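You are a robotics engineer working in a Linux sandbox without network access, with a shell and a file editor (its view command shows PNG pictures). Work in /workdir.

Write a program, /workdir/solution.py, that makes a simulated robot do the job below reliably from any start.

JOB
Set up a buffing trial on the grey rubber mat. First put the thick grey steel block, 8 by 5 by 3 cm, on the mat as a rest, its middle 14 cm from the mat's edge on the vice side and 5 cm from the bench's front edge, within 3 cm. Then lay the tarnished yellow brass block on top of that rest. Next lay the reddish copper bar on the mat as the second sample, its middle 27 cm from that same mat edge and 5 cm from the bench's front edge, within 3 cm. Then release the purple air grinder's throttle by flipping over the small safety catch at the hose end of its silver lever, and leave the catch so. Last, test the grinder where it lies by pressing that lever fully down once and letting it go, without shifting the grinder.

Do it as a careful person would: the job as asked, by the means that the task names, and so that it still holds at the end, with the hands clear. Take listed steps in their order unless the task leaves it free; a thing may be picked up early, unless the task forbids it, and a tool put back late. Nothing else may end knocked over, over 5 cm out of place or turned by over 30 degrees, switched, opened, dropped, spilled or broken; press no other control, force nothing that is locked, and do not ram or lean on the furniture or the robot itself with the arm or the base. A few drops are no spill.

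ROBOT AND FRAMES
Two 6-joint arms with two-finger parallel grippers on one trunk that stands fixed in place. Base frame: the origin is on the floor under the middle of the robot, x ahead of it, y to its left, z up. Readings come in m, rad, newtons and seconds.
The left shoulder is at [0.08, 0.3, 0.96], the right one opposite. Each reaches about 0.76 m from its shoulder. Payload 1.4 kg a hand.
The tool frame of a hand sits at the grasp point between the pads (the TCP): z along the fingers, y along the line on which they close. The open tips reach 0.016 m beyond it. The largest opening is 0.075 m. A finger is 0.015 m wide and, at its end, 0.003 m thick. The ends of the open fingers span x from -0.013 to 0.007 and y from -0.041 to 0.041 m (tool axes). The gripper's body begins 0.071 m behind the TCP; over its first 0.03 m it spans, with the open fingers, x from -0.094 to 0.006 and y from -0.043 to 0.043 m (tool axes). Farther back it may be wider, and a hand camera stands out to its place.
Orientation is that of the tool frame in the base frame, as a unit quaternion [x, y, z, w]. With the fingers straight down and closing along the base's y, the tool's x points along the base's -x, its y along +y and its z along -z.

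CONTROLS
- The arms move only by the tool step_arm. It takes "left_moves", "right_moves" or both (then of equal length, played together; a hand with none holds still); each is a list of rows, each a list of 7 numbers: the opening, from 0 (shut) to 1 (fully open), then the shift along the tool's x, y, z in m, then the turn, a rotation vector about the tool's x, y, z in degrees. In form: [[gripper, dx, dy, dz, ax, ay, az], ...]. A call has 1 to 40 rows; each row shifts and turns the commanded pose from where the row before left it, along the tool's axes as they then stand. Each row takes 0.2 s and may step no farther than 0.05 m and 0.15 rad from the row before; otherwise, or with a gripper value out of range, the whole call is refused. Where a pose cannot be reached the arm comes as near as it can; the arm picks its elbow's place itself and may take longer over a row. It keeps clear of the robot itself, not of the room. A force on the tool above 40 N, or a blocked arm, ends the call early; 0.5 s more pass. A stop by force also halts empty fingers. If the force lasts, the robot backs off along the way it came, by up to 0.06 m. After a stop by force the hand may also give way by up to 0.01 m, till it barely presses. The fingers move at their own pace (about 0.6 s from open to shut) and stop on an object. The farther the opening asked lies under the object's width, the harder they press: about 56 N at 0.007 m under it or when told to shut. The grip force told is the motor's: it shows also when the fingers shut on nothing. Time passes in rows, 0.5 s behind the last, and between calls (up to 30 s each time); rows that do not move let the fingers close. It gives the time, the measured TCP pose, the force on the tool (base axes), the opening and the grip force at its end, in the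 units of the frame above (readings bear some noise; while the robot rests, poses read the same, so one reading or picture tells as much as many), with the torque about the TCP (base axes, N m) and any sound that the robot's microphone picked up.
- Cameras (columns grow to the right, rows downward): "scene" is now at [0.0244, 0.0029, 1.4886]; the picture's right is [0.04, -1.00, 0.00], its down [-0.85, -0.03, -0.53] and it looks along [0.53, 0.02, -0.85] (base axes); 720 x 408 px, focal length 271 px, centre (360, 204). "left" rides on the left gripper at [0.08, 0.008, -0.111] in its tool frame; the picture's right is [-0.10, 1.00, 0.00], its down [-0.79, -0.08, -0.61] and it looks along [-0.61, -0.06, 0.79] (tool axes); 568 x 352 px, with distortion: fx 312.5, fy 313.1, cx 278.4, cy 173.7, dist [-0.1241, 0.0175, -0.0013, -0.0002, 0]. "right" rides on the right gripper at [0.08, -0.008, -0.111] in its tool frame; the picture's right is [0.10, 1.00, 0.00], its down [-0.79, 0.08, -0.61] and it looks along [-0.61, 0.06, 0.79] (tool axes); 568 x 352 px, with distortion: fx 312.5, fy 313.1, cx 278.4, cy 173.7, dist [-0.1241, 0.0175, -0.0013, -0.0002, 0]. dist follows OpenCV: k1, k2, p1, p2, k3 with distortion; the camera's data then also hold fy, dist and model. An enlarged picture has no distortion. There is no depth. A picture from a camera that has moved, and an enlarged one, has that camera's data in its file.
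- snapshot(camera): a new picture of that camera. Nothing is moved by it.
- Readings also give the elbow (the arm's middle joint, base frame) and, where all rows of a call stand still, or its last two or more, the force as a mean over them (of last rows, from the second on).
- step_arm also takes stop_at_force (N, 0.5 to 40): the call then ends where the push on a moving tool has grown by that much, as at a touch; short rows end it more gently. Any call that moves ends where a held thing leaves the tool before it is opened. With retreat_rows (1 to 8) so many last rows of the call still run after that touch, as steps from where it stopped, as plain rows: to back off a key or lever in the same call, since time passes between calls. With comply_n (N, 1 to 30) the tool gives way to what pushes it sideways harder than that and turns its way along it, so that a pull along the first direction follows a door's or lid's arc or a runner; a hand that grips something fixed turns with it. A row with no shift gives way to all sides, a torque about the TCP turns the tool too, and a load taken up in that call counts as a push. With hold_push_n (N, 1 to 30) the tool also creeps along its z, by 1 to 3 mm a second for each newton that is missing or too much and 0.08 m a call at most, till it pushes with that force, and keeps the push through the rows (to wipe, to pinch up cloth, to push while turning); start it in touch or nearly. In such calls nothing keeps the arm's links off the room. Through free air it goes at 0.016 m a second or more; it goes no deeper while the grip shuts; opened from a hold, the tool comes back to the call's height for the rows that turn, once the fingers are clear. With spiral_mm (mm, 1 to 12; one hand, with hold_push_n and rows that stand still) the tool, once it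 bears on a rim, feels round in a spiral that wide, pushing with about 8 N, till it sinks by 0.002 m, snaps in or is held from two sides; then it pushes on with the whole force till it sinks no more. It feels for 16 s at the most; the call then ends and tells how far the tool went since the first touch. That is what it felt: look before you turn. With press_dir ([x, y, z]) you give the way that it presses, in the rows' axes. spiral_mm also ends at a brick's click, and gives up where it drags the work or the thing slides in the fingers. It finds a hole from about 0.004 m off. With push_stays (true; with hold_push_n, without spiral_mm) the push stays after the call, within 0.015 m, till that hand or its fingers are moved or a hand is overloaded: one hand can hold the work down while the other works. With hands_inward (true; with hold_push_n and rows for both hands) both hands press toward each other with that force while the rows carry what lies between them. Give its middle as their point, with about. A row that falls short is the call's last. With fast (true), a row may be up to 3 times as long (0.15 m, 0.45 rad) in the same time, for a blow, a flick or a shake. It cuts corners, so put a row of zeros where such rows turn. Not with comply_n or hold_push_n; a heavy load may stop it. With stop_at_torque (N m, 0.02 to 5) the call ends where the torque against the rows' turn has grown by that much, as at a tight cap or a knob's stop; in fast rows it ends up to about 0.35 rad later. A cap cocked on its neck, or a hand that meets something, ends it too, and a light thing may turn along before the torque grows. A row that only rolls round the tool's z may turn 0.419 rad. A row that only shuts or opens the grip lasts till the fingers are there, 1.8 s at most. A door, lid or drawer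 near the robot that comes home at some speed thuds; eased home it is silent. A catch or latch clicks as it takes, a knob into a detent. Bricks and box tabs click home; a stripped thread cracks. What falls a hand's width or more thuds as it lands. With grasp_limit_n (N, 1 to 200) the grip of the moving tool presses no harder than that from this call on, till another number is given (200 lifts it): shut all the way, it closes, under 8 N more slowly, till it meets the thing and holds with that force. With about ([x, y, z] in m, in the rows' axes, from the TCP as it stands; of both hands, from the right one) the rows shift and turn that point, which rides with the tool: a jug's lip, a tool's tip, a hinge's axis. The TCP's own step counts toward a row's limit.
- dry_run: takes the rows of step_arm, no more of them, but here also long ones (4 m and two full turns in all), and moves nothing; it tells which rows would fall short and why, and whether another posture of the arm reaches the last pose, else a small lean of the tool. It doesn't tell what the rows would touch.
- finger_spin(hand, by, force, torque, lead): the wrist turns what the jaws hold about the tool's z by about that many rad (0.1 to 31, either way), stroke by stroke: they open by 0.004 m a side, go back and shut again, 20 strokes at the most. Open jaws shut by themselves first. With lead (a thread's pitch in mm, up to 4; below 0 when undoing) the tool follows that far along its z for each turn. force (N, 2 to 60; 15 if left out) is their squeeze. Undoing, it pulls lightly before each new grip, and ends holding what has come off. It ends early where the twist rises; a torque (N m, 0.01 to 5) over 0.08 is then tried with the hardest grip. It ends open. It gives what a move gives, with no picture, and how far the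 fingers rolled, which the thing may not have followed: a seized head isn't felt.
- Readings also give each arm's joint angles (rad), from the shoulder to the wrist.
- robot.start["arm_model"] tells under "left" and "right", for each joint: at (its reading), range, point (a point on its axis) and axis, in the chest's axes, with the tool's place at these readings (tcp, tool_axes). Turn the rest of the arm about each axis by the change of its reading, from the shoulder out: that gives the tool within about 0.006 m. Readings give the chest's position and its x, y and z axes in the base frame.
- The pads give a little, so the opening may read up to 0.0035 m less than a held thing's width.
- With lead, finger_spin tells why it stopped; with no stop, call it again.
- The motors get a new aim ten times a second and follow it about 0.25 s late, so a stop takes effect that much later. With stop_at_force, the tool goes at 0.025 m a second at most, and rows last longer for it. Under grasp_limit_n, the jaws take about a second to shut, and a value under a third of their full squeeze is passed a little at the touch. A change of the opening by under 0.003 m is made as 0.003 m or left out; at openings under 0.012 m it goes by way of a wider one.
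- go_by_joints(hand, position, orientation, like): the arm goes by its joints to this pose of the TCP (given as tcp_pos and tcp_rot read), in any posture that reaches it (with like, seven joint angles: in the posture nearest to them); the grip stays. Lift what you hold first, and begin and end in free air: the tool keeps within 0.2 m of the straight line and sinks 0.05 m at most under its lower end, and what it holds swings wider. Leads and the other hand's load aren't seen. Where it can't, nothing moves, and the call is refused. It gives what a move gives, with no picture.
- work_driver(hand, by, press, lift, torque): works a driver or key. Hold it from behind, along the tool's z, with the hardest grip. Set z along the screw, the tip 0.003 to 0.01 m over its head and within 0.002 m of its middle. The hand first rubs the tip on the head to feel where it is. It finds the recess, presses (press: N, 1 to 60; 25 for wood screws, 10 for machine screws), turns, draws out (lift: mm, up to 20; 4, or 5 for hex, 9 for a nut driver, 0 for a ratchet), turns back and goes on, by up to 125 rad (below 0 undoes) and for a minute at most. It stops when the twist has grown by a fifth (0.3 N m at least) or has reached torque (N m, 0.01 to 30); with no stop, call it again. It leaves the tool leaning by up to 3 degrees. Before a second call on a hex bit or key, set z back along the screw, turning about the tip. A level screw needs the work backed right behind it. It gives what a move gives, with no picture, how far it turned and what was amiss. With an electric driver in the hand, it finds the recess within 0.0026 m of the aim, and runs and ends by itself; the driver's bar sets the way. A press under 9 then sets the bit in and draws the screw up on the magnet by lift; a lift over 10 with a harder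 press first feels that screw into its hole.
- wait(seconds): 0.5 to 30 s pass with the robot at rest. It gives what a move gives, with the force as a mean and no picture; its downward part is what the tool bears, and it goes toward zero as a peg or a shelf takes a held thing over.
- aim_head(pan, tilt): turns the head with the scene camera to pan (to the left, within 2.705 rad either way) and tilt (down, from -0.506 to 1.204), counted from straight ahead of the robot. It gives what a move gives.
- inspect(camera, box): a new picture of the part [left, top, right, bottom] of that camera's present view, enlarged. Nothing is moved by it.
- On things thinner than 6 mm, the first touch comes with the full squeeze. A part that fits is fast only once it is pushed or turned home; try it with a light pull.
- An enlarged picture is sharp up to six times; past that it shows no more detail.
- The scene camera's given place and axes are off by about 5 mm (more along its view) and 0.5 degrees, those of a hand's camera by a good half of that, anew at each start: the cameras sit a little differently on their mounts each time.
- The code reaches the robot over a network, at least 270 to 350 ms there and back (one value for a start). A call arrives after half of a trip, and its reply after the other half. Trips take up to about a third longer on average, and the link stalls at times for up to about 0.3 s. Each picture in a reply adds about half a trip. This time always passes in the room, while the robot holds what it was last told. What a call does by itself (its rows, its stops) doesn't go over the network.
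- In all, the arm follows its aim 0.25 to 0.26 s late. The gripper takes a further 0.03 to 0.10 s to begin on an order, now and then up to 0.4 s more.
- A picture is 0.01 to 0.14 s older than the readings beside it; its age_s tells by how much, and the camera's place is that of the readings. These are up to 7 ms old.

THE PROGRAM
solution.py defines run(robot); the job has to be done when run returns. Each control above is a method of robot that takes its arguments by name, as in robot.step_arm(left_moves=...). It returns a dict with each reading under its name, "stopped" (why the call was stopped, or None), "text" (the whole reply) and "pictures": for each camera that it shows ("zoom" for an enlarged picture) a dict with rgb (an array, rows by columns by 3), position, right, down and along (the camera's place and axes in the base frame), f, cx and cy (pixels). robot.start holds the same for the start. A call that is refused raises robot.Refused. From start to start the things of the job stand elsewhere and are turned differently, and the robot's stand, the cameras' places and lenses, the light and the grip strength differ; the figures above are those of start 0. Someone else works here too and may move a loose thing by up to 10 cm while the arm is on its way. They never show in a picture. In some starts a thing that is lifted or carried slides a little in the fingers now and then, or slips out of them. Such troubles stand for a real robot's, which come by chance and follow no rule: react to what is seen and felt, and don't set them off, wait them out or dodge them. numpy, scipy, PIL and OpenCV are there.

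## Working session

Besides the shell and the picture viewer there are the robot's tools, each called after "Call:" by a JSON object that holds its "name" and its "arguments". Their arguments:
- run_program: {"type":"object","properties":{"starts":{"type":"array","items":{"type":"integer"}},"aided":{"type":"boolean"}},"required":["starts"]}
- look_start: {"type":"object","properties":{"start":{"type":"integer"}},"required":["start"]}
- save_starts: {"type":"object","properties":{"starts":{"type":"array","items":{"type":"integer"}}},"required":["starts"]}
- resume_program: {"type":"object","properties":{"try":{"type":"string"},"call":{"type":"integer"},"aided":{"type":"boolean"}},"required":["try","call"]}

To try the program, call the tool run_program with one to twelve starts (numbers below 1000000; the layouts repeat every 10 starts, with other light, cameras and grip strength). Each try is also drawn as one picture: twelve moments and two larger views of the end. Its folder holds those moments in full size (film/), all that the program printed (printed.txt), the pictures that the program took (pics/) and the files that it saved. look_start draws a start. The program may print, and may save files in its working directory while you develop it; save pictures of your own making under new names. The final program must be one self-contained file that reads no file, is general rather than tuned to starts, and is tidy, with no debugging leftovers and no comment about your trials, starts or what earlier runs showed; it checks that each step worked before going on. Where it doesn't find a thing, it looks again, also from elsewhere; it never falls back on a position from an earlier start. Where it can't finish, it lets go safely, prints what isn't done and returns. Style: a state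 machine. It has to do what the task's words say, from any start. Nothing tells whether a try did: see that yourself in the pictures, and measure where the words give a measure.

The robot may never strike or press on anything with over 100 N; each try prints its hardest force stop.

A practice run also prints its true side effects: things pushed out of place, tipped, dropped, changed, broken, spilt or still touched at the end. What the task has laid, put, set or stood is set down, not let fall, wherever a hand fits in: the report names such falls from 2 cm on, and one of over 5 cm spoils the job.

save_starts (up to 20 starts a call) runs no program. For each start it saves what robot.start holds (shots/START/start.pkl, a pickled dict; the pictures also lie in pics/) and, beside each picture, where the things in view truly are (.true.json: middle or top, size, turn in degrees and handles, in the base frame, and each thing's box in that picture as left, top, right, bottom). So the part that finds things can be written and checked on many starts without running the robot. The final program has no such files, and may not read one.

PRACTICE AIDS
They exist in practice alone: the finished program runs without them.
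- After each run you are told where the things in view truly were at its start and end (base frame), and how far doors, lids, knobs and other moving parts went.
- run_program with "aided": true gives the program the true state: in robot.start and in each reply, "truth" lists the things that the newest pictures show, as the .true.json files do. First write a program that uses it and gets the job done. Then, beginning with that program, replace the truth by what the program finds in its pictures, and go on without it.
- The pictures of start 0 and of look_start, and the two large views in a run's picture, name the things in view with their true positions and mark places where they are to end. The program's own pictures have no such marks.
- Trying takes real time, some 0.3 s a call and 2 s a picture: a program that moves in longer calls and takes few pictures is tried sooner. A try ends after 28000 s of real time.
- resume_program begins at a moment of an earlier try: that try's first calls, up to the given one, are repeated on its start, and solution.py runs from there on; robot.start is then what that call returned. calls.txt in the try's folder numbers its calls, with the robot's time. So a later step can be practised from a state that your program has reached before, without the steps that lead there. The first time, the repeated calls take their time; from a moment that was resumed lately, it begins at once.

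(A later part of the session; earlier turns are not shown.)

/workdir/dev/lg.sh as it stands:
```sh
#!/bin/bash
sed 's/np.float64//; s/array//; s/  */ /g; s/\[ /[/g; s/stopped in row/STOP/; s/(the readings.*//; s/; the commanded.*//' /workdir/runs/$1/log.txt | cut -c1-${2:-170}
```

```bash
cd /workdir; dev/lg.sh 045_start67 200 | tail -32; cat src/i_tool.py
```

```text
 t286.0 l follow<travel n21 p[186.5 472.3 1050.4] lag[-1.4 -0.2 1.2][0.3 0. 0.2] w8.4 T[449. -158. 896.]
 confirm brass 0.99 [0. -0. -0.]
 confirm steel 0.86 [-0.1 0.1 0. ]
 confirm brass 0.99 [-0. 0. 0.]
 confirm copper 0.98 [-0.1 0. -0. ]
SURVEY d22 9s edge [393. 117.6 880. ] -0.1 vice [0.7 320.7 -0. ] grinder (([156.1, -90.5, 29. ]), '79 roll -0 lean 48') steel[51.2 -141.2 23. ]-82 brass[50.5 -140.3 48. ]-67 copper[50.1 -273.5 16. ]-6
TOUCH left [-7.4 -81. 180. ]
 t292.4 l set_opening<look_out n1 p[186.3 472.2 1050.1] lag[-1.6 -0.2 0.9][0.2 0.1 0.2] w74.7 T[449. -158. 896.]
 t298.5 l follow<travel n20 p[437.7 24.8 1025.7] lag[1. -0.5 1.9][-0.4 -0.4 0.4] w74.7 T[449. -158. 896.]
MATCH d23 True firm 0.96 err [-0.7 13.1 -13.9][5.4 3. -3.5] step 3.2 0.6 seen 0.35
 t303.1 l set_opening<come_over n1 p[438.6 26.8 1028.3] lag[1.1 -0.7 2.4][-0.4 -0.5 0.5] w74.7 T[449. -158. 896.]
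 t307.4 l follow<travel n15 p[540.8 40.9 1022.5] lag[-1. 0.3 2.5][-0.3 -0.2 -0.2] w74.7 T[449. -158. 896.]
 t309.2 l close_in<come_over n5 p[555.2 37.1 1004.2] lag[-1.6 1.1 -0.9][-0.1 0.2 0.1] w74.7 T[449. -158. 896.]
MATCH d24 True firm 0.92 err [5. -2.4 -26.7][7.1 2. -1.6] step 6.3 1.0 seen 0.26
 t313.6 l close_in<settle n1 p[555.4 34.9 1007.6] lag[-1. 0.4 -0.3][0.1 -0.1 0. ] w74.7 T[449. -158. 896.]
 t314.7 l close_in<settle n1 p[555.7 35.2 1007.9] lag[-1.1 -0.3 0.1][-0.1 -0.2 0.1] w74.7 T[449. -158. 896.]
 t316.3 l close_in<touch n4 p[556.5 36.8 994. ] lag[-0.6 0.2 1.7][-0. -0.3 0.3] w74.7 T[449. -158. 896.]
 t318.6 l bear_down<feel_lever n7 p[554.8 36.7 991.8] lag[-1.5 0.5 -2. ][0.1 0.1 -0.1] w74.7 T[449. -158. 896.]
 press tip [19.2 1.2 41.3] w74.7 F2.0 [-1.1 0.2 1. ] c 63.9 l -0.0 g [-0.2 1. 0. ] roll -1
 t322.7 l bear_down<stroke_lever n33 p[553.2 41.9 996.7] lag[-4.1 7.1 5.1][-13. -2.9 -2. ] w74.7 STOP 17 (left hand): the arm was blocked (hand on something outside)
 press tip [14.9 0.2 45.1] w74.7 F0.0 [-2.7 1.3 4.8] c 64.1 l -0.0 g [0.4 3.1 0. ] roll -3 heard: click, thud STOP 17 (left hand): the arm was blocked (hand on something outside)
 t324.8 l relax<press n6 p[561.2 37.7 1017.7] lag[11.4 -5.8 -49.5][4.9 8.7 0.1] w74.7 stops so far: 1 T[449. -158. 896.]
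 press tip [14.7 -1.5 67. ] w74.7 F0.0 [1.8 0.1 -1.8] c 64.1 l -0.0 g [0.6 2.2 0. ] roll -3
PRINT press: the left arm was STOP 17 (left hand): the arm was blocked (hand on something outside)
 t326.0 l relax<recover n2 p[561.2 37.6 1017.8] lag[11.4 -5.9 -49.4][4.9 8.7 0.1] w74.7 stops so far: 1 T[449. -158. 896.]
 t332.4 l follow<travel n22 p[186.1 468.4 1054.3] lag[-1.3 -1.5 1.4][0.2 -1.3 0.4] w74.7 stops so far: 1 T[449. -158. 896.]
 confirm brass 0.99 [0. -0. -0.]
 confirm steel 0.85 [0.1 -0. -0. ]
 confirm brass 0.99 [-0. 0. -0.]
 confirm copper 0.98 [-0.1 0. 0. ]
SURVEY d25 8s edge [393. 117.6 880. ] -0.1 vice [0.7 320.7 -0. ] grinder (([155.1, -90.3, 29. ]), '79 roll -3 lean 45') steel[51.3 -141.3 23. ]-82 brass[50.5 -140.3 48. ]-67 copper[50. -273.5 16. ]-68
PRINT All done.

# ---------------------------------------------------------------- working the grinder

CATCH_HOLD = np.array([0.0, -0.002, 0.013])  # where the fingertips go, in the catch's frame
FINGER_BACK = np.array([-0.003, FULL_OPENING / 2 + 0.005, 0.001])  # on an open finger's outer face
TOUCH, FULL_PUSH = 2.0, 24.0  # N; too little to move the lever, and ample to bring it to its stop
MOST_GIVE = 0.315  # how far the command may lie below the hand for a moment


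def catch_grasps():
    """Places, axes and costs of the poses in which a hand may pinch the catch from the side."""
    swings, tilts = np.array(list(itertools.product(np.linspace(-2.5, 2.5, 11), np.radians(np.arange(35, 72, 2))))).T
    R = aimed(0.14 * swings - np.pi / 2, tilts)
    return CATCH_HOLD - R @ TIP, R, swings ** 2 + ((tilts - 0.75) / 0.2) ** 2


def lever_grasps():
    """The same for the lever: the hand lies on its side, with the lower finger flat across it.
    Under a mere fingertip the grinder would roll away."""
    swings = np.linspace(-2.5, 2.5, 11)
    R = aimed(0.22 * swings - 1.7, np.radians(81)) @ yawed(-np.pi / 2)
    return -R @ FINGER_BACK, R, swings ** 2


def twist_catch(arm, grinder, start, lean):
    """Turns the pinched catch about its hinge until it clicks; gives the lean reached.
    A pure twist, unlike a push, does not shove the grinder along the mat."""
    pivot = catch_frame(grinder, 0).p + arm.reading.p - start.p
    held, done = Pose(arm.reading.p, arm.aim.R), 0.0
    for goal in CATCH_FLIPPED - lean + np.radians([-10, -5, -2, 1, 4, 7]):
        if goal > done:
            angles = np.linspace(done, goal, 2 + int((goal - done) / 0.045))[1:]
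            arm.play([held.nudged(np.r_[0, 0, 0, angle * grinder.R[:, 1]], pivot) for angle in angles])
            done = goal
            if arm.clicked and goal > CATCH_FLIPPED - lean - 0.15:
                break
    return lean + done


def leave_catch(arm, grinder, lean):
    """Draws the slightly opened fingers out along the catch; the lower one has little room."""
    arm.set_opening(0.008)
    out = catch_frame(grinder, lean).R[:, 2]
    arm.close_in(arm.pose.moved(0.02 * out), step=0.003)
    arm.close_in(arm.pose.moved(0.015 * UP))


def level_frames(grinder, shares):
    """Frames on the lever while it rolls these shares of the way to the top; they do not roll along."""
    return [Pose(lever_frame(righted(grinder, share), 0).p, lever_frame(righted(grinder), 0).R) for share in shares]


def feel_lever(arm, grinder, grasp):
    """Lays the finger on the lever and rolls that to the top; gives the grinder's pose as felt."""
    poses = [frame @ grasp for frame in level_frames(grinder, np.r_[0, 0, 0, np.linspace(0, 1, 4)])]
    arm.bear_down(poses, TOUCH * np.minimum(np.arange(1, 8) / 3, 1))
    miss = arm.pose.p - poses[-1].p
    if np.abs(miss).max() > 0.008:
        raise Setback("the finger did not meet the lever")
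    return righted(grinder).moved(miss)


def stroke_lever(arm, grinder, grasp):
    """Presses the lever and lets it up again in one call. The arm would count as blocked if it
    were left pressing, or if it gave way too far."""
    hand, tried = lever_frame(grinder, LEVER_TRAVEL) @ grasp, np.array([0, FULL_PUSH])
    peak = np.interp(MOST_GIVE, [arm.linkage.sag(hand.p, hand.R, force) for force in tried], tried)
    rising = np.linspace(TOUCH, peak, 16)
    forces = np.r_[rising[1:], rising[-2::-1], TOUCH / 2, 0, 0]
    angles = np.interp(forces, (0.2 * peak, 0.6 * peak), (0, LEVER_TRAVEL))
    arm.bear_down([lever_frame(grinder, angle) @ grasp for angle in angles], forces)
```

```bash
cd /workdir; cat src/e_arm.py; cat dev/trace.py | head -70
```

```text
# ---------------------------------------------------------------- moving an arm

class Setback(Exception):
    """A step did not go as planned; the state machine looks again and retries."""


class Arm:
    """One arm. Its methods take true poses. `aim` is the reading asked for, `command` the same with
    allowances for friction and for `push`."""

    FLEX = 0.055  # the share of the arm's give that its readings miss

    def __init__(self, robot, side):
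        self.robot, self.side = robot, side
        self.linkage = Linkage(robot.start["arm_model"][side], np.array(robot.start["chest position"]))
        self.calibration, self.mount = Calibration(self.linkage), np.zeros(3)
        self.matched = self.halted = False
        self.take(robot.start)
        self.opening = self.width
        self.resume()

    def resume(self):
        """Goes on from where the arm was halted."""
        self.aim = self.command = self.reading
        self.push, self.sliding = np.zeros(3), np.zeros(6)

    def take(self, reply):
        def of(key):
            return np.array(reply[f"{self.side}_{key}"], float)
        self.reading = Pose(of("tcp_pos"), Rotation.from_quat(of("tcp_rot")).as_matrix())
        self.width = float(of("width"))
        self.clicked = any(line.startswith("heard") and "click" in line for line in reply.get("text", "").splitlines())

    @property
    def flexed(self):
        return self.linkage.braced(self.reading, -self.FLEX * self.push)

    @property
    def pose(self):
        return self.calibration.as_true(self.flexed)

    @property
    def tip(self):
        return self.pose.to_world(TIP)

    def aim_for(self, pose):
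        return Pose(*self.calibration.as_read(pose.p, pose.R))

    def solve(self, p, R):
        return self.linkage.solve(*self.calibration.as_read(p, R))

    def rows(self, aims, pushes):
        """The rows for these aims and pushes, each with the state that it leaves the arm in.
        The allowance for friction is changed over gradually, lest the arm jump."""
        last, former, turning, sliding = self.command, self.aim, self.sliding, self.sliding
        waiting = list(zip(aims, pushes))
        while waiting or np.abs(turning - sliding).max() > 0.01:
            aim, push = waiting.pop(0) if waiting else (former, pushes[-1])
            turning, former = self.linkage.sliding(turning, former, aim), aim
            sliding = sliding + np.clip(turning - sliding, -0.5, 0.5)
            for command in map(Pose, *between(last, self.linkage.braced(aim, push * (1 + self.FLEX), sliding), 0.045, 0.14)):
                step, last = last.inverse() @ command, command
                row = [self.opening / FULL_OPENING, *step.p.tolist(), *np.degrees(turn_vector(step.R)).tolist()]
                yield row, (command, aim, push, sliding)

    def play(self, aims, pushes=None, **options):
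        """Goes through these aims, exerting one push (N) at each or else the present one."""
        steps = list(self.rows(aims, [self.push] * len(aims) if pushes is None else pushes))
        for first in range(0, len(steps), 40):
            rows, states = zip(*steps[first:first + 40])
            try:
                reply = self.robot.step_arm(**{f"{self.side}_moves": list(rows)}, **options)
            except self.robot.Refused as refusal:
                raise Setback(f"a move was refused: {refusal}") from refusal
            self.take(reply)
            if reply["stopped"]:
                self.halted = True
                self.resume()
                raise Setback(f"the {self.side} arm was {reply['stopped']}")
            short = re.search(r"out of reach.*?row (\d+)", reply["text"])
            played = int(short[1]) if short else len(rows)
            self.command, self.aim, self.push, self.sliding = states[played - 1]
            if played < len(rows) and np.linalg.norm(self.aim.p - aims[-1].p) > 0.01:
                raise Setback(f"the {self.side} arm cannot reach that far")

    def follow(self, route, step=0.025):
        """Moves through true poses in free air, easing in and out of each leg. A hand that rests
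        far from its aim shows that a stop has left the command elsewhere than reckoned."""
        drift = self.aim.inverse() @ self.reading
        astray = np.linalg.norm(drift.p) > 0.015 or np.linalg.norm(turn_vector(drift.R)) > 0.05
        if self.halted and astray and not self.push.any():
            self.resume()
        aims, last = [], self.aim
        for pose in route:
            goal = self.aim_for(pose)
            spin = turn_vector(goal.R @ last.R.T)
            size = max(np.linalg.norm(goal.p - last.p) / step, np.linalg.norm(spin) / min(0.12, 5 * step))
            paces = np.ones(max(1, int(np.ceil(size + 0.8 * (size > 1)))))
            paces[[0, -1]] = 0.6 if len(paces) > 2 else 1
            for share in np.cumsum(paces) / paces.sum():
                aims.append(Pose(last.p + share * (goal.p - last.p), turn(share * spin) @ last.R))
            last = goal
        self.play(aims)

    def aims_toward(self, goal, gain, step):
        lack = self.flexed.step_to(self.aim_for(goal))
        return list(map(Pose, *between(self.aim, self.aim.nudged(gain * lack, self.aim.p), step, 0.04)))

    def close_in(self, goal, gain=1.0, step=0.005, **options):
        """Moves on by what the readings still lack of the goal, which works off the joints' lag.
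        An overshoot shows that the allowance for friction is too large."""
        lack = goal.p - self.pose.p
        self.play(self.aims_toward(goal, gain, step), **options)
        size = np.linalg.norm(lack)
        if size < 0.012 and (self.pose.p - goal.p) @ lack > 0.002 * size:
            self.linkage.drag = max(0.4, 0.8 * self.linkage.drag)

    def settle(self, goal, within=0.0015, tries=3):
        for _ in range(tries):
            miss = np.linalg.norm(goal.p - self.pose.p)
            if miss > 0.03:
                raise Setback(f"the {self.side} hand does not get where it is sent")
            if miss > within:
                self.close_in(goal, 0.8)

    def approach(self, contact, back=(0.03, 0.008)):
        """Goes in along the fingers, feeling for anything in the way."""
        for distance in back:
            self.close_in(contact.moved(-distance * contact.R[:, 2]), stop_at_force=25)
        self.close_in(contact, stop_at_force=25)
        self.settle(contact, tries=2)

    def lift(self, level, height, weight):
        """Takes up a load's weight and raises it, all in one call: a call that ends with much
        push on a load that still touches counts as blocked."""
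        count = 3 + int(weight / 0.7)
        rising = between(self.aim, self.aim_for(level.moved(0.004 * UP)), 1, 0.012)
        aims = list(map(Pose, *rising))
        aims += [aims[-1]] * (count - len(aims))
        pushes = list(np.linspace(self.push, weight * UP, len(aims) + 1)[1:])
        aims += [aims[-1].moved(z * UP) for z in np.linspace(0, height - 0.004, 7)[1:]]
        self.play(aims, pushes + [weight * UP] * 6)

    def bear_down(self, poses, forces):
        """Goes through true poses, pressing down with one force (N) at each."""
        self.play([self.aim_for(pose) for pose in poses], np.outer(forces, -UP))

    def relax(self, aims=()):
        """Goes through these aims, then lets the push die away; so a load comes to rest softly."""
        shares = 1 - np.linspace(0, 1, 3 + int(np.linalg.norm(self.push) / 0.8))[1:] ** 1.5
        self.play([*aims] + [aims[-1] if aims else self.aim] * len(shares),
                  np.outer(np.r_[np.ones(len(aims)), shares], self.push))

    def lower(self):
        """Goes down until the load is borne by something."""
        for _ in range(12):
            height = self.pose.p[2]
            self.play([self.aim.moved(-z * UP) for z in (0.004, 0.008, 0.012, 0.016)])
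            if height - self.pose.p[2] < 0.004:
                return

    def rest(self):
        """Waits until the hand has stopped swinging."""
        for _ in range(4):
            before = self.reading.p
            self.take(self.robot.wait(seconds=0.5))
            if np.linalg.norm(self.reading.p - before) < 0.001:
                return

    def set_opening(self, opening):
        self.opening = float(np.clip(opening, 0, FULL_OPENING))
        self.play([self.aim])

    def parked(self, swing=1.0):
        """A pose drawn back from the bench and swung outward, out of the head camera's way."""
        heading = swing * np.radians(55) * np.sign(self.linkage.base[1])
        place = self.linkage.base + yawed(heading) @ (0.21 + 0.02 * swing, 0, 0.10)
        return self.calibration.as_true(Pose(place, aimed(heading, np.radians(20))))

    def withdraw(self):
        """The first move, before anything is known: straight back from the bench, up, then aside."""
        self.set_opening(0.03)
        ahead = self.parked(0.0)
        back = Pose(np.array([ahead.p[0], *self.pose.p[1:]]), self.pose.R)
        self.follow([back, Pose(np.array([*back.p[:2], ahead.p[2]]), ahead.R), self.parked(0.5), self.parked()])

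def _state(arm,g,tag=''):
    T={x['name']:x for x in arm.reply.get('truth') or []}
    txt=[l for l in arm.reply['text'].split('\n') if not l.startswith(('left_','right_','clock','chest','head','left joints','right joints','pictures','stops so'))]
    c=T.get('throttle safety catch',{}); d=T.get('air die grinder',{}).get('centre'); d and _T.setdefault('g0',d); d=d or (0,0,0)
    say('  ',tag,'tip',g.to_local(arm.tip if tag in('twist','leave') or arm.width<0.05 else arm.pose.to_world(FINGER_BACK))*1000,'w%.1f'%(arm.width*1000),'F%.1f'%np.linalg.norm(arm.push),np.array(arm.reply[arm.side+'_ft_force']),'c',c.get('now'),'l',T.get('throttle lever',{}).get('now'),'g',(np.array(d)-_T.get('g0',d))@g.R*1000,'roll',round(np.degrees(np.arcsin(c.get('axis',(0,0,0))[2]))),*txt)
def _p2(r,t,arm,*a,**k):
    fr=_sys._getframe(2); names=[]
    while fr: names.append(fr.f_code.co_name); fr=fr.f_back
    for n in ('twist_catch','leave_catch','press','steer_to'):
        if n in names: _state(arm,rolled(_T['job'].bench.grinder,0),n[:5]); break
_wrap(Arm,'play',_p2)
_wrap(None,'plan_touch',lambda r,t,*a: say('TOUCH',r[0].side,Rotation.from_matrix(r[1].R).as_euler('ZXY',degrees=True)))
def experiment(robot):
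    job=_T['job']=Job(robot); job.ROUNDS=_T.get('rounds',12); job.run()
```

```bash
cd /workdir; tail -12 runs/045_start67/calls.txt | cut -c1-420; grep -l "blocked" runs/*/printed.txt
```

```text
155 316.3 s step_arm
156 318.6 s step_arm
157 322.7 s step_arm
158 324.8 s step_arm
159 326.0 s step_arm
160 332.4 s step_arm
161 332.7 s inspect
162 333.3 s inspect
163 334.8 s inspect
164 335.4 s inspect
165 336.1 s inspect
166 336.7 s inspect
runs/026_start5/printed.txt
runs/031_start3/printed.txt
runs/033_start5/printed.txt
runs/034_start5/printed.txt
runs/035_start5/printed.txt
runs/036_start3/printed.txt
runs/038_start5/printed.txt
runs/045_start67/printed.txt
```

```bash
cd /workdir; cat src/b_view.py src/c_find.py
```

```text
# ---------------------------------------------------------------- pictures

class View:
    """A picture without distortion and the place of its camera."""

    def __init__(self, picture):
        self.rgb = np.asarray(picture["rgb"])
        self.f = picture["f"]
        self.centre = np.array([picture["cx"], picture["cy"]]) - 0.5
        axes = np.column_stack([picture[key] for key in ("right", "down", "along")])
        self.pose = Pose(np.array(picture["position"], float), Rotation.from_matrix(axes).as_matrix())
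        self.shape = np.array(self.rgb.shape[1::-1])
        self.hidden = np.zeros(self.rgb.shape[:2], np.float32)
        logs = np.log(cv2.GaussianBlur(self.rgb.astype(np.float32), (0, 0), 0.9) + 12)
        red, green, blue = np.moveaxis(logs, 2, 0)
        self.tones = np.dstack([(red + 2 * green + blue) / 4, red - green, green - blue])
        weighted = without_ribs(self.tones) * np.float32([1, 2.5, 2])
        self.slopes = cv2.Sobel(weighted, -1, 1, 0) / 8, cv2.Sobel(weighted, -1, 0, 1) / 8

    def project(self, points, pose=None):
        local = (pose or self.pose).to_local(points)
        return self.centre + self.f * local[..., :2] / np.maximum(local[..., 2:], 1e-3)

    def rays(self, pixels):
        flat = (np.asarray(pixels, float) - self.centre) / self.f
        return np.concatenate([flat, np.ones(flat.shape[:-1] + (1,))], axis=-1) @ self.pose.R.T

    def on_level(self, pixels, z):
        rays = self.rays(pixels)
        return self.pose.p + rays * (z - self.pose.p[2]) / rays[..., 2:]

    def shows(self, pixels, border=2):
        inside = ((pixels > border) & (pixels < self.shape - 1 - border)).all(axis=-1)
        return inside & (sample(self.hidden, pixels) < 0.5)

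    def hide(self, points, grow=3):
        """Marks the outline of a convex body as telling nothing about what lies behind."""
        hull = cv2.convexHull(np.clip(self.project(points), -5000, 5000).astype(np.int32))
        cv2.fillConvexPoly(self.hidden, hull, 1.0)
        if grow:
            cv2.polylines(self.hidden, [hull], True, 1.0, 2 * grow)

    def slope_across(self, pixels, normals):
        return sum(sample(self.slopes[k], pixels) * normals[..., k, None] for k in range(2))


def without_ribs(tones):
    """The tones with the purple sleeve painted over evenly, since its ribs look all alike."""
    purple = ((tones[..., 1] > 0.09) & (tones[..., 2] < -0.12)).astype(np.uint8)
    count, labels, stats, _ = cv2.connectedComponentsWithStats(cv2.dilate(purple, np.ones((7, 7), np.uint8)))
    if count < 2:
        return tones
    sleeve = (labels == 1 + stats[1:, cv2.CC_STAT_AREA].argmax()) & (purple > 0)
    if sleeve.sum() < 150:
        return tones
    gap = 2 * int(np.sqrt(sleeve.sum()) / 10) + 3
    cover = cv2.morphologyEx(sleeve.astype(np.float32), cv2.MORPH_CLOSE, cv2.getStructuringElement(cv2.MORPH_ELLIPSE, (gap, gap)))
    cover = cv2.GaussianBlur(cv2.erode(cover, np.ones((3, 3), np.uint8)), (0, 0), 0.9)[..., None]
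    return tones * (1 - cover) + np.median(tones[sleeve], axis=0) * cover


def sample(image, pixels):
    """The image's values at any array of pixel places."""
    flat = np.asarray(pixels, np.float32).reshape(-1, 2)
    count = len(flat)
    grid = np.resize(flat, (-(-count // 1024), 1024, 2)) if count > 1024 else flat[None]
    values = cv2.remap(image, grid, None, cv2.INTER_LINEAR, borderMode=cv2.BORDER_REPLICATE)
    return values.reshape((-1,) + image.shape[2:])[:count].reshape(np.shape(pixels)[:-1] + image.shape[2:])


def firmness(slope):
    """0 for no edge, near 1 for a clear one."""
    strength = (slope ** 2).sum(axis=-1)
    return strength / (strength + 0.03 ** 2)


def trace_edge(view, ends, reach):
    """Seeks the straight edge near a line of pixels: two points on it, as shares of the line and
    pixels, its normal and its firmness; None if too little of the line is in view."""
    length = np.linalg.norm(ends[1] - ends[0])
    if not 5 < length < 5000:
        return None
    shares = np.linspace(0, 1, int(np.clip(length / 2, 8, 60)))
    normal = (ends[1] - ends[0])[::-1] * (-1, 1) / length
    points = ends[0] + shares[:, None] * (ends[1] - ends[0])
    seen = view.shows(points)
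    if seen.sum() < 6:
        return None
    shares, points = shares[seen], points[seen]
    offsets = np.arange(-2 * reach, 2 * reach + 1) / 2
    slopes = view.slope_across(points[:, None] + offsets[:, None] * normal, normal)
    first, last = np.meshgrid(*[np.arange(len(offsets))] * 2, indexing="ij")
    blend = (shares - shares[0]) / (shares[-1] - shares[0])
    index = np.rint(first[..., None] * (1 - blend) + last[..., None] * blend).astype(int)
    along = slopes[np.arange(len(points)), index]
    parts = np.stack([part.mean(axis=2) for part in np.array_split(along, 3, axis=2)], axis=2)
    size = np.sqrt(np.linalg.norm(parts, axis=-1)).mean(axis=-1)
    size *= 1 - 0.15 * (offsets[first] ** 2 + offsets[last] ** 2) / reach ** 2
    size[np.abs(offsets[first] - offsets[last]) > 1 + 0.15 * length * (shares[-1] - shares[0])] = 0
    i, j = np.unravel_index(size.argmax(), size.shape)
    found = np.array([points[0] + offsets[i] * normal, points[-1] + offsets[j] * normal])
    cover = min(1.0, length * (shares[-1] - shares[0]) / 40)
    return shares[[0, -1]], found, normal, firmness(parts[i, j]).mean() * np.sqrt(cover)


def fit_edges(view, lines, weights, camera_at, spread, start, reaches):
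    """Finds the parameters for which the camera pose camera_at(parameters) lays the 3D lines on
    the picture's edges; spread is how far each may be expected to lie from zero."""
    state = np.array(start, float)
    for reach in reaches:
        pose = camera_at(state)
        points, pixels, normals, trust = [], [], [], []
        for line, weight in zip(lines, weights):
            traced = trace_edge(view, view.project(line, pose), reach)
            if traced:
                shares, found, normal, firm = traced
                depth = pose.to_local(line)[:, 2]
                shares = shares / depth[1] / (shares / depth[1] + (1 - shares) / depth[0])
                points += list(line[0] + shares[:, None] * (line[1] - line[0]))
                pixels += list(found)
                normals += [normal] * 2
                trust += [weight * firm] * 2
        if not points:
            break
        points, pixels, normals, trust = map(np.array, (points, pixels, normals, trust))
        soft = max(0.8, reach / 3)

        def misses(scaled):
            off = ((view.project(points, camera_at(scaled * spread)) - pixels) * normals).sum(axis=1)
            off = np.sign(off) * soft * np.sqrt(np.log1p((off / soft) ** 2))
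            return np.r_[off * trust / 0.6, scaled]

        state = least_squares(misses, state / spread, method="lm", max_nfev=120).x * spread
    return state


def edge_support(view, lines, weights, pose=None):
    """How firmly the picture shows these lines (0 to 1), and which share of them is in view."""
    firm = seen = whole = 0.0
    for ends, weight in zip(view.project(lines, pose), weights):
        length = np.linalg.norm(ends[1] - ends[0])
        points = np.linspace(ends[0], ends[1], 12)
        normal = (ends[1] - ends[0])[::-1] * (-1, 1) / max(length, 1e-6)
        slopes = view.slope_across(points + np.array([-1, 0, 1])[:, None, None] * normal, normal)
        shown = view.shows(points).reshape(3, 4).all(axis=1)
        best = firmness(slopes.reshape(3, 3, 4, 3).mean(axis=2)).max(axis=0)
        firm += weight * length * (best * shown).mean()
        seen += weight * length * shown.mean()
        whole += weight * length
    return firm / max(seen, 1e-6), seen / max(whole, 1e-6)


# ---------------------------------------------------------------- finding things

# Colours as (red over green, green over blue) in log steps from the mat's grey, and their spread.
COLOURS = {"steel": ((0.035, 0.02), (0.04, 0.05)), "brass": ((0.25, 0.66), (0.10, 0.20)),
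           "copper": ((0.42, 0.34), (0.16, 0.11)), "purple": ((0.36, -0.24), (0.17, 0.12)),
           "blue": ((-0.28, -0.52), (0.13, 0.18))}

# The grinder's frame: on its axis amid the purple sleeve, x toward the disc, z up.
AXIS_Z = MAT_Z + 0.021
# Pairs of (x, radius): hose, ferrule, coupler, housing, sleeve, nose; and where the colour changes.
GRINDER_FLANKS = (((-0.185, 0.006), (-0.159, 0.006)), ((-0.154, 0.008), (-0.138, 0.008)),
                  ((-0.112, 0.0113), (-0.094, 0.0113)), ((-0.066, 0.0197), (-0.046, 0.0197)),
                  ((-0.04, 0.02), (0.0, 0.02)), ((0.0, 0.02), (0.04, 0.02)), ((0.057, 0.0197), (0.074, 0.0135)))
GRINDER_RINGS = ((-0.156, 0.007), (-0.0435, 0.0197), (0.0435, 0.02))
# Pairs of (x, z) along the top of the released lever.
LEVER_TOP = ((0.027, 0.0429), (-0.003, 0.0395), (-0.034, 0.036), (-0.044, 0.029))
LEVER_PIVOT = np.array([-0.073, 0.0, 0.024])
LEVER_TRAVEL = np.radians(10)
CATCH_PIVOT = np.array([-0.061, 0.0, 0.027])
CATCH_LOCKED, CATCH_FLIPPED = np.radians([-14, 51])  # its lean toward the disc


def likeness(tones, name, grey):
    mean, spread = COLOURS[name]
    return np.exp(-0.5 * (((tones[..., 1:] - grey - mean) / spread) ** 2).sum(axis=-1))


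def flat_pose(x, y, z, yaw):
    return Pose(np.array([x, y, z], float), yawed(yaw))


def level_grid(frame, xs, ys):
    return frame.to_world(np.stack(np.meshgrid(xs, ys, [0.0], indexing="ij"), axis=-1)[:, :, 0])


def span_box(frame, xs, ys, zs):
    """The box between these bounds of a frame."""
    bounds = np.array([xs, ys, zs], float)
    return Box(frame.moved(frame.R @ bounds.mean(axis=1)), bounds[:, 1] - bounds[:, 0])


def split(lines, weights, longest=0.05):
    """Cuts lines into pieces no longer than this."""
    parts, shares = [], []
    for (a, b), weight in zip(lines, weights):
        points = np.linspace(a, b, 2 + int(np.linalg.norm(b - a) / longest))
        parts += list(zip(points, points[1:]))
        shares += [weight] * (len(points) - 1)
    return np.array(parts).reshape(-1, 2, 3), np.array(shares)


def fit_flat(view, pose, outline, reaches, spread=(0.01, 0.01, 1e-5, 0.15)):
    """Shifts and turns a thing on its level until its outline lies on the picture's edges."""
    for stage in (reaches[:1], reaches[1:]):
        def moved(state):
            return pose.nudged(np.r_[state[:3], 0, 0, state[3]], pose.p)
        seen_from = pose.inverse() @ view.pose
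        lines, weights = outline(seen_from.p)
        pose = moved(fit_edges(view, lines, weights, lambda state: moved(state).inverse() @ view.pose,
                               np.array(spread), np.zeros(4), stage))
    lines, weights = outline(pose.to_local(view.pose.p))
    return (pose, *edge_support(view, pose.to_world(lines), weights))


def find_mat_corner(view):
    """The mat's front corner on the vice side: wood beside grey, and a dark drop before both."""
    step, best = 0.004, (0.0, None)
    xs, ys = np.arange(0.2, 1.1, step), np.arange(-0.8, 0.8, step)
    for yaw in np.radians(np.arange(-30, 31, 1.5)):
        grid = level_grid(flat_pose(0, 0, MAT_Z, yaw), xs, ys)
        pixels = view.project(grid)
        tones, shown = sample(view.tones, pixels), view.shows(pixels)
        warmth, light = tones[..., 1] + tones[..., 2], tones[..., 0]
        side = np.clip(np.gradient(warmth, axis=1) / 0.125, -1, 1) * shown
        front = np.clip(ndimage.correlate1d(light, [-1, 0, 0, 1, 0], axis=0) / 0.6, -1, 1) * shown
        side = ndimage.uniform_filter1d(side, 70, axis=0, mode="constant", origin=-35)
        front = ndimage.uniform_filter1d(front, 120, axis=1, mode="constant", origin=20)
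        score = np.minimum(side, front) + (side + front) / 2
        if score.max() > best[0]:
            best = score.max(), Pose(grid[np.unravel_index(score.argmax(), score.shape)], yawed(yaw))
    return best[1] if best[0] > 0.8 else None


def mat_outline(eye):
    """The edges at the mat's corner, in its frame; the foot of a side counts where that is seen."""
    lines = [[(0.005, 0, 0), (0.3, 0, 0)], [(0, -0.005, 0), (0, -0.4, 0)]]
    if eye[1] > 0.25 * eye[2]:
        lines.append([(0.005, 0, BENCH_Z - MAT_Z), (0.3, 0, BENCH_Z - MAT_Z)])
    return split(np.array(lines), np.ones(len(lines)), 0.06)


def find_bench_frame(view, mat):
    """On the bench's front edge in line with the mat's side: x into the bench, y toward the vice."""
    bench = mat.moved((BENCH_Z - MAT_Z) * UP)
    ys, offsets = np.arange(0.005, 0.2, 0.002), np.arange(-0.04, 0.015, 0.0005)
    best = (0.0, None)
    for yaw in np.radians(np.arange(-4, 4.1, 0.25)):
        frame = Pose(bench.p, yawed(bench.yaw + yaw))
        light = sample(view.tones, view.project(level_grid(frame, offsets, ys)))[..., 0]
        rise = np.clip(light[6:] - light[:-6], -0.5, 0.5).mean(axis=1)
        if rise.max() > best[0]:
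            best = rise.max(), frame.moved(frame.R[:, 0] * offsets[3 + rise.argmax()])
    return best[1] if best[0] > 0.1 else None


def resting_sizes(name):
    """A piece's sizes as it may rest: flat first, then on its side, then on its end."""
    a, b, c = SIZES[name]
    return [np.array(size) for size in ((a, b, c), (a, c, b), (b, c, a))]


def top_candidates(view, name, size, level, centre, radius, grey, count=5):
    """The poses at which a top face of this size and colour shows best."""
    step = 0.0015
    ticks = np.arange(-radius - 0.05, radius + 0.05, step)
    cells = np.rint(size[:2] / step).astype(int)
    found = []
    for yaw in np.radians(np.arange(0, 90, 6)):
        frame = flat_pose(*centre[:2], level + size[2], yaw)
        grid = level_grid(frame, ticks, ticks)
        pixels = view.project(grid)
        tones = cv2.GaussianBlur(sample(view.tones, pixels), (0, 0), 0.8)
        colour = (likeness(tones, name, grey) * view.shows(pixels)).astype(np.float32)
        slopes = [np.gradient(tones * np.float32([1, 2.5, 2]), axis=axis) for axis in (0, 1)]
        for quarter, shape in enumerate((cells, cells[::-1])):
            sides = []
            for axis in (0, 1):
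                window = np.ones(2, int)
                window[axis] = shape[1 - axis] // 3
                firm = firmness(cv2.blur(slopes[axis], tuple(window.tolist())) * 0.7)
                window[axis] = 2 * shape[1 - axis] // 3
                firm = ndimage.maximum_filter1d(cv2.blur(firm, tuple(window.tolist())), 3, axis=axis)
                sides += [np.roll(firm, sign * (shape[axis] // 2), axis) for sign in (-1, 1)]
            inner = cv2.blur(colour, tuple((shape[::-1] - 3).tolist()))
            score = (np.mean(sides, axis=0) + np.sort(sides, axis=0)[1]) * (0.15 + inner)
            score *= np.hypot(ticks[:, None], ticks) < radius
            for _ in range(2):
                i, j = np.unravel_index(score.argmax(), score.shape)
                place = grid[i, j] - UP * size[2] / 2
                found.append((score[i, j], Pose(place, yawed(yaw + quarter * np.pi / 2))))
                score[max(i - 12, 0):i + 12, max(j - 12, 0):j + 12] = 0
    chosen = []
    for _, pose in sorted(found, key=lambda entry: -entry[0]):
        if all(np.linalg.norm(pose.p - other.p) > 0.008 or abs(wrap(pose.yaw - other.yaw, np.pi)) > 0.25
               for other in chosen):
            chosen.append(pose)
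    return chosen[:count]


def colour_support(view, name, box, grey):
    """How much of the box's outline the piece's colour fills, and how much it spills around it."""
    hull = cv2.convexHull(view.project(box.corners()).astype(np.float32))[:, 0]
    rim = np.concatenate([np.linspace(a, b, 6, endpoint=False) for a, b in zip(hull, np.roll(hull, 1, 0))])
    middle = view.project(box.pose.p)
    shares = []
    for scales in ((0.25, 0.5, 0.7, 0.85), (1.2, 1.35)):
        pixels = middle + np.array(scales)[:, None, None] * (rim - middle)
        shown = view.shows(pixels)
        shares.append((likeness(sample(view.tones, pixels), name, grey) * shown).sum() / max(shown.sum(), 1))
    return shares


def fit_piece(view, name, box, grey, reaches=(5, 3, 2), **options):
    """The box drawn onto the picture's edges, and how well it then fits (0 to 1)."""
    shape = Box(flat_pose(0, 0, 0, 0), box.size)
    pose, firm, seen = fit_flat(view, box.pose, shape.edges, reaches, **options)
    box = Box(pose, box.size)
    lines, _ = box.edges(view.pose.p)
    on_top = lines[..., 2].min(axis=1) > box.pose.p[2]
    firm = max(firm, edge_support(view, lines, np.where(on_top, 1.0, 0.3))[0])
    inside, around = colour_support(view, name, box, grey)
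    spill = 0.0 if name == "steel" else around
    return box, firm * min(1.0, seen / 0.6) * min(1.0, 0.4 + 1.5 * inside) * (1 - 0.6 * spill)


def grinder_outline(eye):
    """Flanks and rings of the grinder as seen from eye, in its frame. The lever hides its top."""
    facing, distance = np.arctan2(eye[2], eye[1]), max(np.hypot(eye[1], eye[2]), 0.03)
    lines = []
    for (x0, r0), (x1, r1) in GRINDER_FLANKS:
        for angle in facing + np.array([-1, 1]) * np.arccos(r0 / distance):
            if np.sin(angle) < 0.5 or not -0.08 < x0 < 0.03 or (np.sin(facing) < 0.55 and x0 > -0.05):
                lines.append([(x, r * np.cos(angle), r * np.sin(angle)) for x, r in ((x0, r0), (x1, r1))])
    for x, r in GRINDER_RINGS:
        angles = facing + np.linspace(-0.85, 0.85, 5 if r > 0.01 else 3) * np.arccos(r / distance)
        ring = np.column_stack([np.full(len(angles), x), r * np.cos(angles), r * np.sin(angles)])
        lines += [[a, b] for a, b in zip(ring, ring[1:]) if a[2] + b[2] < 0.036 or x > 0]
    return np.array(lines), np.ones(len(lines))


def lever_outline(eye):
    """The lever's two long edges as seen from eye, in the grinder's frame."""
    lines = []
    for y in (-0.0058, 0.0058):
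        edge = [(x, y, z - 0.0022 * (eye[1] / y > 1)) for x, z in LEVER_TOP]
        lines += list(zip(edge, edge[1:]))
    return np.array(lines), np.ones(len(lines))


def rolled(grinder, angle):
    return Pose(grinder.p, yawed(grinder.yaw) @ turn((angle, 0, 0)))


def righted(grinder, share=1.0):
    """Where the grinder would lie if it rolled this share of the way until its lever is on top."""
    roll = np.arctan2(grinder.R[2, 1], grinder.R[2, 2])
    return rolled(grinder, (1 - share) * roll).moved(yawed(grinder.yaw)[:, 1] * (AXIS_Z - MAT_Z) * share * roll)


def catch_frame(grinder, lean):
    """On the catch's hinge, with z along the catch."""
    return grinder @ Pose(CATCH_PIVOT, turn((0, lean, 0)))


def lever_frame(grinder, angle):
    """On the lever's top near its free end, with z square to it, when it is pressed by this angle."""
    spot = Pose(np.array([0.019, 0.0, 0.042]) - LEVER_PIVOT, turn((0, -0.11, 0)))
    return grinder @ Pose(LEVER_PIVOT, turn((0, angle, 0))) @ spot


def find_roll(view, grinder, grey):
    """The grinder turned about its axis until the lever's edges and its bare face fit the picture."""
    face = [(x, y, z) for x, z in np.linspace(LEVER_TOP[0], LEVER_TOP[2], 12) for y in (-0.004, 0, 0.004)]

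    def score(angle):
        pose = rolled(grinder, angle)
        lines, _ = lever_outline(pose.to_local(view.pose.p))
        ends = view.project(pose.to_world(lines))
        normals = unit(ends[:, 1] - ends[:, 0])[:, ::-1] * (-1, 1)
        slopes = view.slope_across(np.linspace(ends[:, 0], ends[:, 1], 12), normals).mean(axis=0)
        purple = likeness(sample(view.tones, view.project(pose.to_world(face))), "purple", grey).mean()
        return np.sqrt(np.linalg.norm(slopes, axis=-1)).mean() * (1 - purple) * (1 - 0.2 * abs(angle))
    angles = np.radians(np.arange(-50, 50, 0.25))
    return rolled(grinder, angles[ndimage.gaussian_filter1d([score(angle) for angle in angles], 3).argmax()])


def find_lean(view, grinder):
    """The catch's lean, from the edges of its two wire legs; None if they do not show."""
    legs = np.linspace([(0, -0.0045, 0.003), (0, 0.0045, 0.003)], [(0, -0.004, 0.021), (0, 0.004, 0.021)], 14)
    leans, shifts = np.radians(np.arange(-24, 62)), np.linspace(-0.003, 0.003, 13)
    widths = np.linspace(-0.0012, 0.0012, 5) * view.f / view.pose.to_local(grinder.p)[2]
    scores = []
    for lean in leans:
        pixels = view.project(catch_frame(grinder, lean).to_world(legs) + shifts[:, None, None, None] * grinder.R[:, 0])
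        normals = unit(pixels[0, -1] - pixels[0, 0])[:, ::-1] * (-1, 1)
        slopes = [np.linalg.norm(view.slope_across(pixels + width * normals, normals), axis=-1) for width in widths]
        scores.append(np.sqrt(np.mean(slopes, axis=0)).mean(axis=(1, 2)) * (1 - 0.05 * (shifts / 0.003) ** 2))
    scores = ndimage.gaussian_filter(scores, 1).max(axis=1)
    return leans[scores.argmax()] if scores.max() > 0.21 else None


def find_sleeve(view, bench, grey):
    """The purple sleeve's rough pose, with x pointing away from the red hose; None unless both show."""
    xs, ys = np.arange(0.0, 0.45, 0.001), np.arange(-0.6, 0.3, 0.001)
    grid = level_grid(bench.moved((AXIS_Z - BENCH_Z) * UP), xs, ys)
    pixels = view.project(grid)
    tones = sample(view.tones, pixels)
    purple = (tones[..., 1] - grey[0] > 0.1) & (tones[..., 2] - grey[1] < -0.07) & view.shows(pixels)
    labels, count = ndimage.label(ndimage.binary_opening(ndimage.binary_closing(purple, iterations=4), iterations=4))
    if not count:
        return None
    points = grid[labels == 1 + np.argmax(np.bincount(labels.ravel())[1:])]
    if not 1500 < len(points) < 8000:
        return None
    axis = np.linalg.svd(points - points.mean(axis=0), full_matrices=False)[2][0]
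    reds = []
    for sign in (1, -1):
        frame = Pose(points.mean(axis=0), yawed(np.arctan2(sign * axis[1], sign * axis[0])))
        behind = level_grid(frame, np.arange(-0.26, -0.15, 0.002), np.arange(-0.05, 0.05, 0.002))
        pixels = view.project(behind)
        tones = sample(view.tones, pixels)
        red = (tones[..., 1] - grey[0] > 0.5) & (tones[..., 2] - grey[1] < 0.25) & view.shows(pixels)
        reds.append((red.mean(), sign, frame))
    share, _, frame = max(reds)
    return frame if share > 0.02 else None


def fit_grinder(view, rough, grey):
    """The grinder's pose near a rough one, and its catch's lean; None for what does not show."""
    fits = [fit_flat(view, Pose(rough.p, yawed(rough.yaw + swing)), grinder_outline, (12, 8, 4, 2))
            for swing in np.linspace(-0.24, 0.24, 9)]
    pose, firm, seen = max(fits, key=lambda fit: fit[1])
    if firm < 0.7 or seen < 0.5:
        return None, None
    pose = find_roll(view, pose, grey)
    return pose, find_lean(view, pose)


def vice_boxes(vice):
    """The vice, in a frame on the bench under the middle of its base plate's front edge."""
    return [span_box(vice, *bounds) for bounds in (
        ((0.0, 0.125), (-0.09, 0.09), (0.0, 0.021)),
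        ((0.035, 0.07), (-0.083, 0.083), (0.0, 0.032)),
        ((0.0, 0.173), (-0.047, 0.047), (0.0, 0.116)),
        ((-0.066, 0.03), (-0.067, 0.067), (0.07, 0.154)),
        ((0.03, 0.075), (-0.06, 0.06), (0.07, 0.14)),
        ((-0.045, 0.005), (-0.025, 0.025), (0.1, 0.163)),
        ((-0.115, -0.04), (-0.066, 0.066), (-0.02, 0.135)),
        ((-0.15, -0.1), (-0.03, 0.09), (-0.05, 0.075)))]


def grinder_boxes(grinder):
    """Body, lever, catch, spindle, disc and the first stretch of the hose."""
    return [span_box(grinder, *bounds) for bounds in (
        ((-0.082, 0.078), (-0.02, 0.02), (-0.02, 0.02)),
        ((-0.077, 0.03), (-0.008, 0.008), (0.02, 0.043)),
        ((-0.07, -0.04), (-0.006, 0.006), (0.02, 0.052)),
        ((0.078, 0.12), (-0.01, 0.01), (-0.01, 0.01)),
        ((0.12, 0.14), (-0.026, 0.026), (-0.026, 0.026)),
        ((-0.33, -0.082), (-0.012, 0.012), (-0.02, 0.011)))]


def vice_outline(_):
    lines = [[(0.005, -0.104, 0.005), (0.18, -0.104, 0.005)], [(0.184, -0.1, 0.005), (0.184, -0.06, 0.005)],
             [(0.08, -0.0455, 0.114), (0.168, -0.0455, 0.114)], [(0.08, 0.0455, 0.114), (0.168, 0.0455, 0.114)],
             [(0.171, -0.04, 0.114), (0.171, 0.04, 0.114)], [(-0.062, -0.06, 0.143), (-0.062, 0.06, 0.143)]]
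    return np.array(lines), np.ones(len(lines))


def find_vice(view, bench, grey):
    """Slides the vice's outline along the bench's front edge to where its blue and its edges show."""
    lines, weights = vice_outline(None)
    paint = np.array([(x, y, z) for x, z in ((-0.085, 0.115), (-0.1, 0.09)) for y in np.linspace(-0.045, 0.045, 7)]
                     + [(x, -0.047, z) for x in (0.09, 0.12, 0.15) for z in (0.05, 0.07, 0.09)])
    best = (0.0, None)
    for x, y in itertools.product(np.arange(-0.012, 0.013, 0.003), np.arange(0.15, 0.7, 0.002)):
        vice = bench.moved(bench.R @ (x, y, 0))
        blue = likeness(sample(view.tones, view.project(vice.to_world(paint))), "blue", grey).mean()
        if blue > 0.15:
            firm, seen = edge_support(view, vice.to_world(lines), weights)
            best = max(best, (firm * seen * (0.5 + blue), vice), key=lambda entry: entry[0])
    return best[1] if best[0] > 0.3 else None
```

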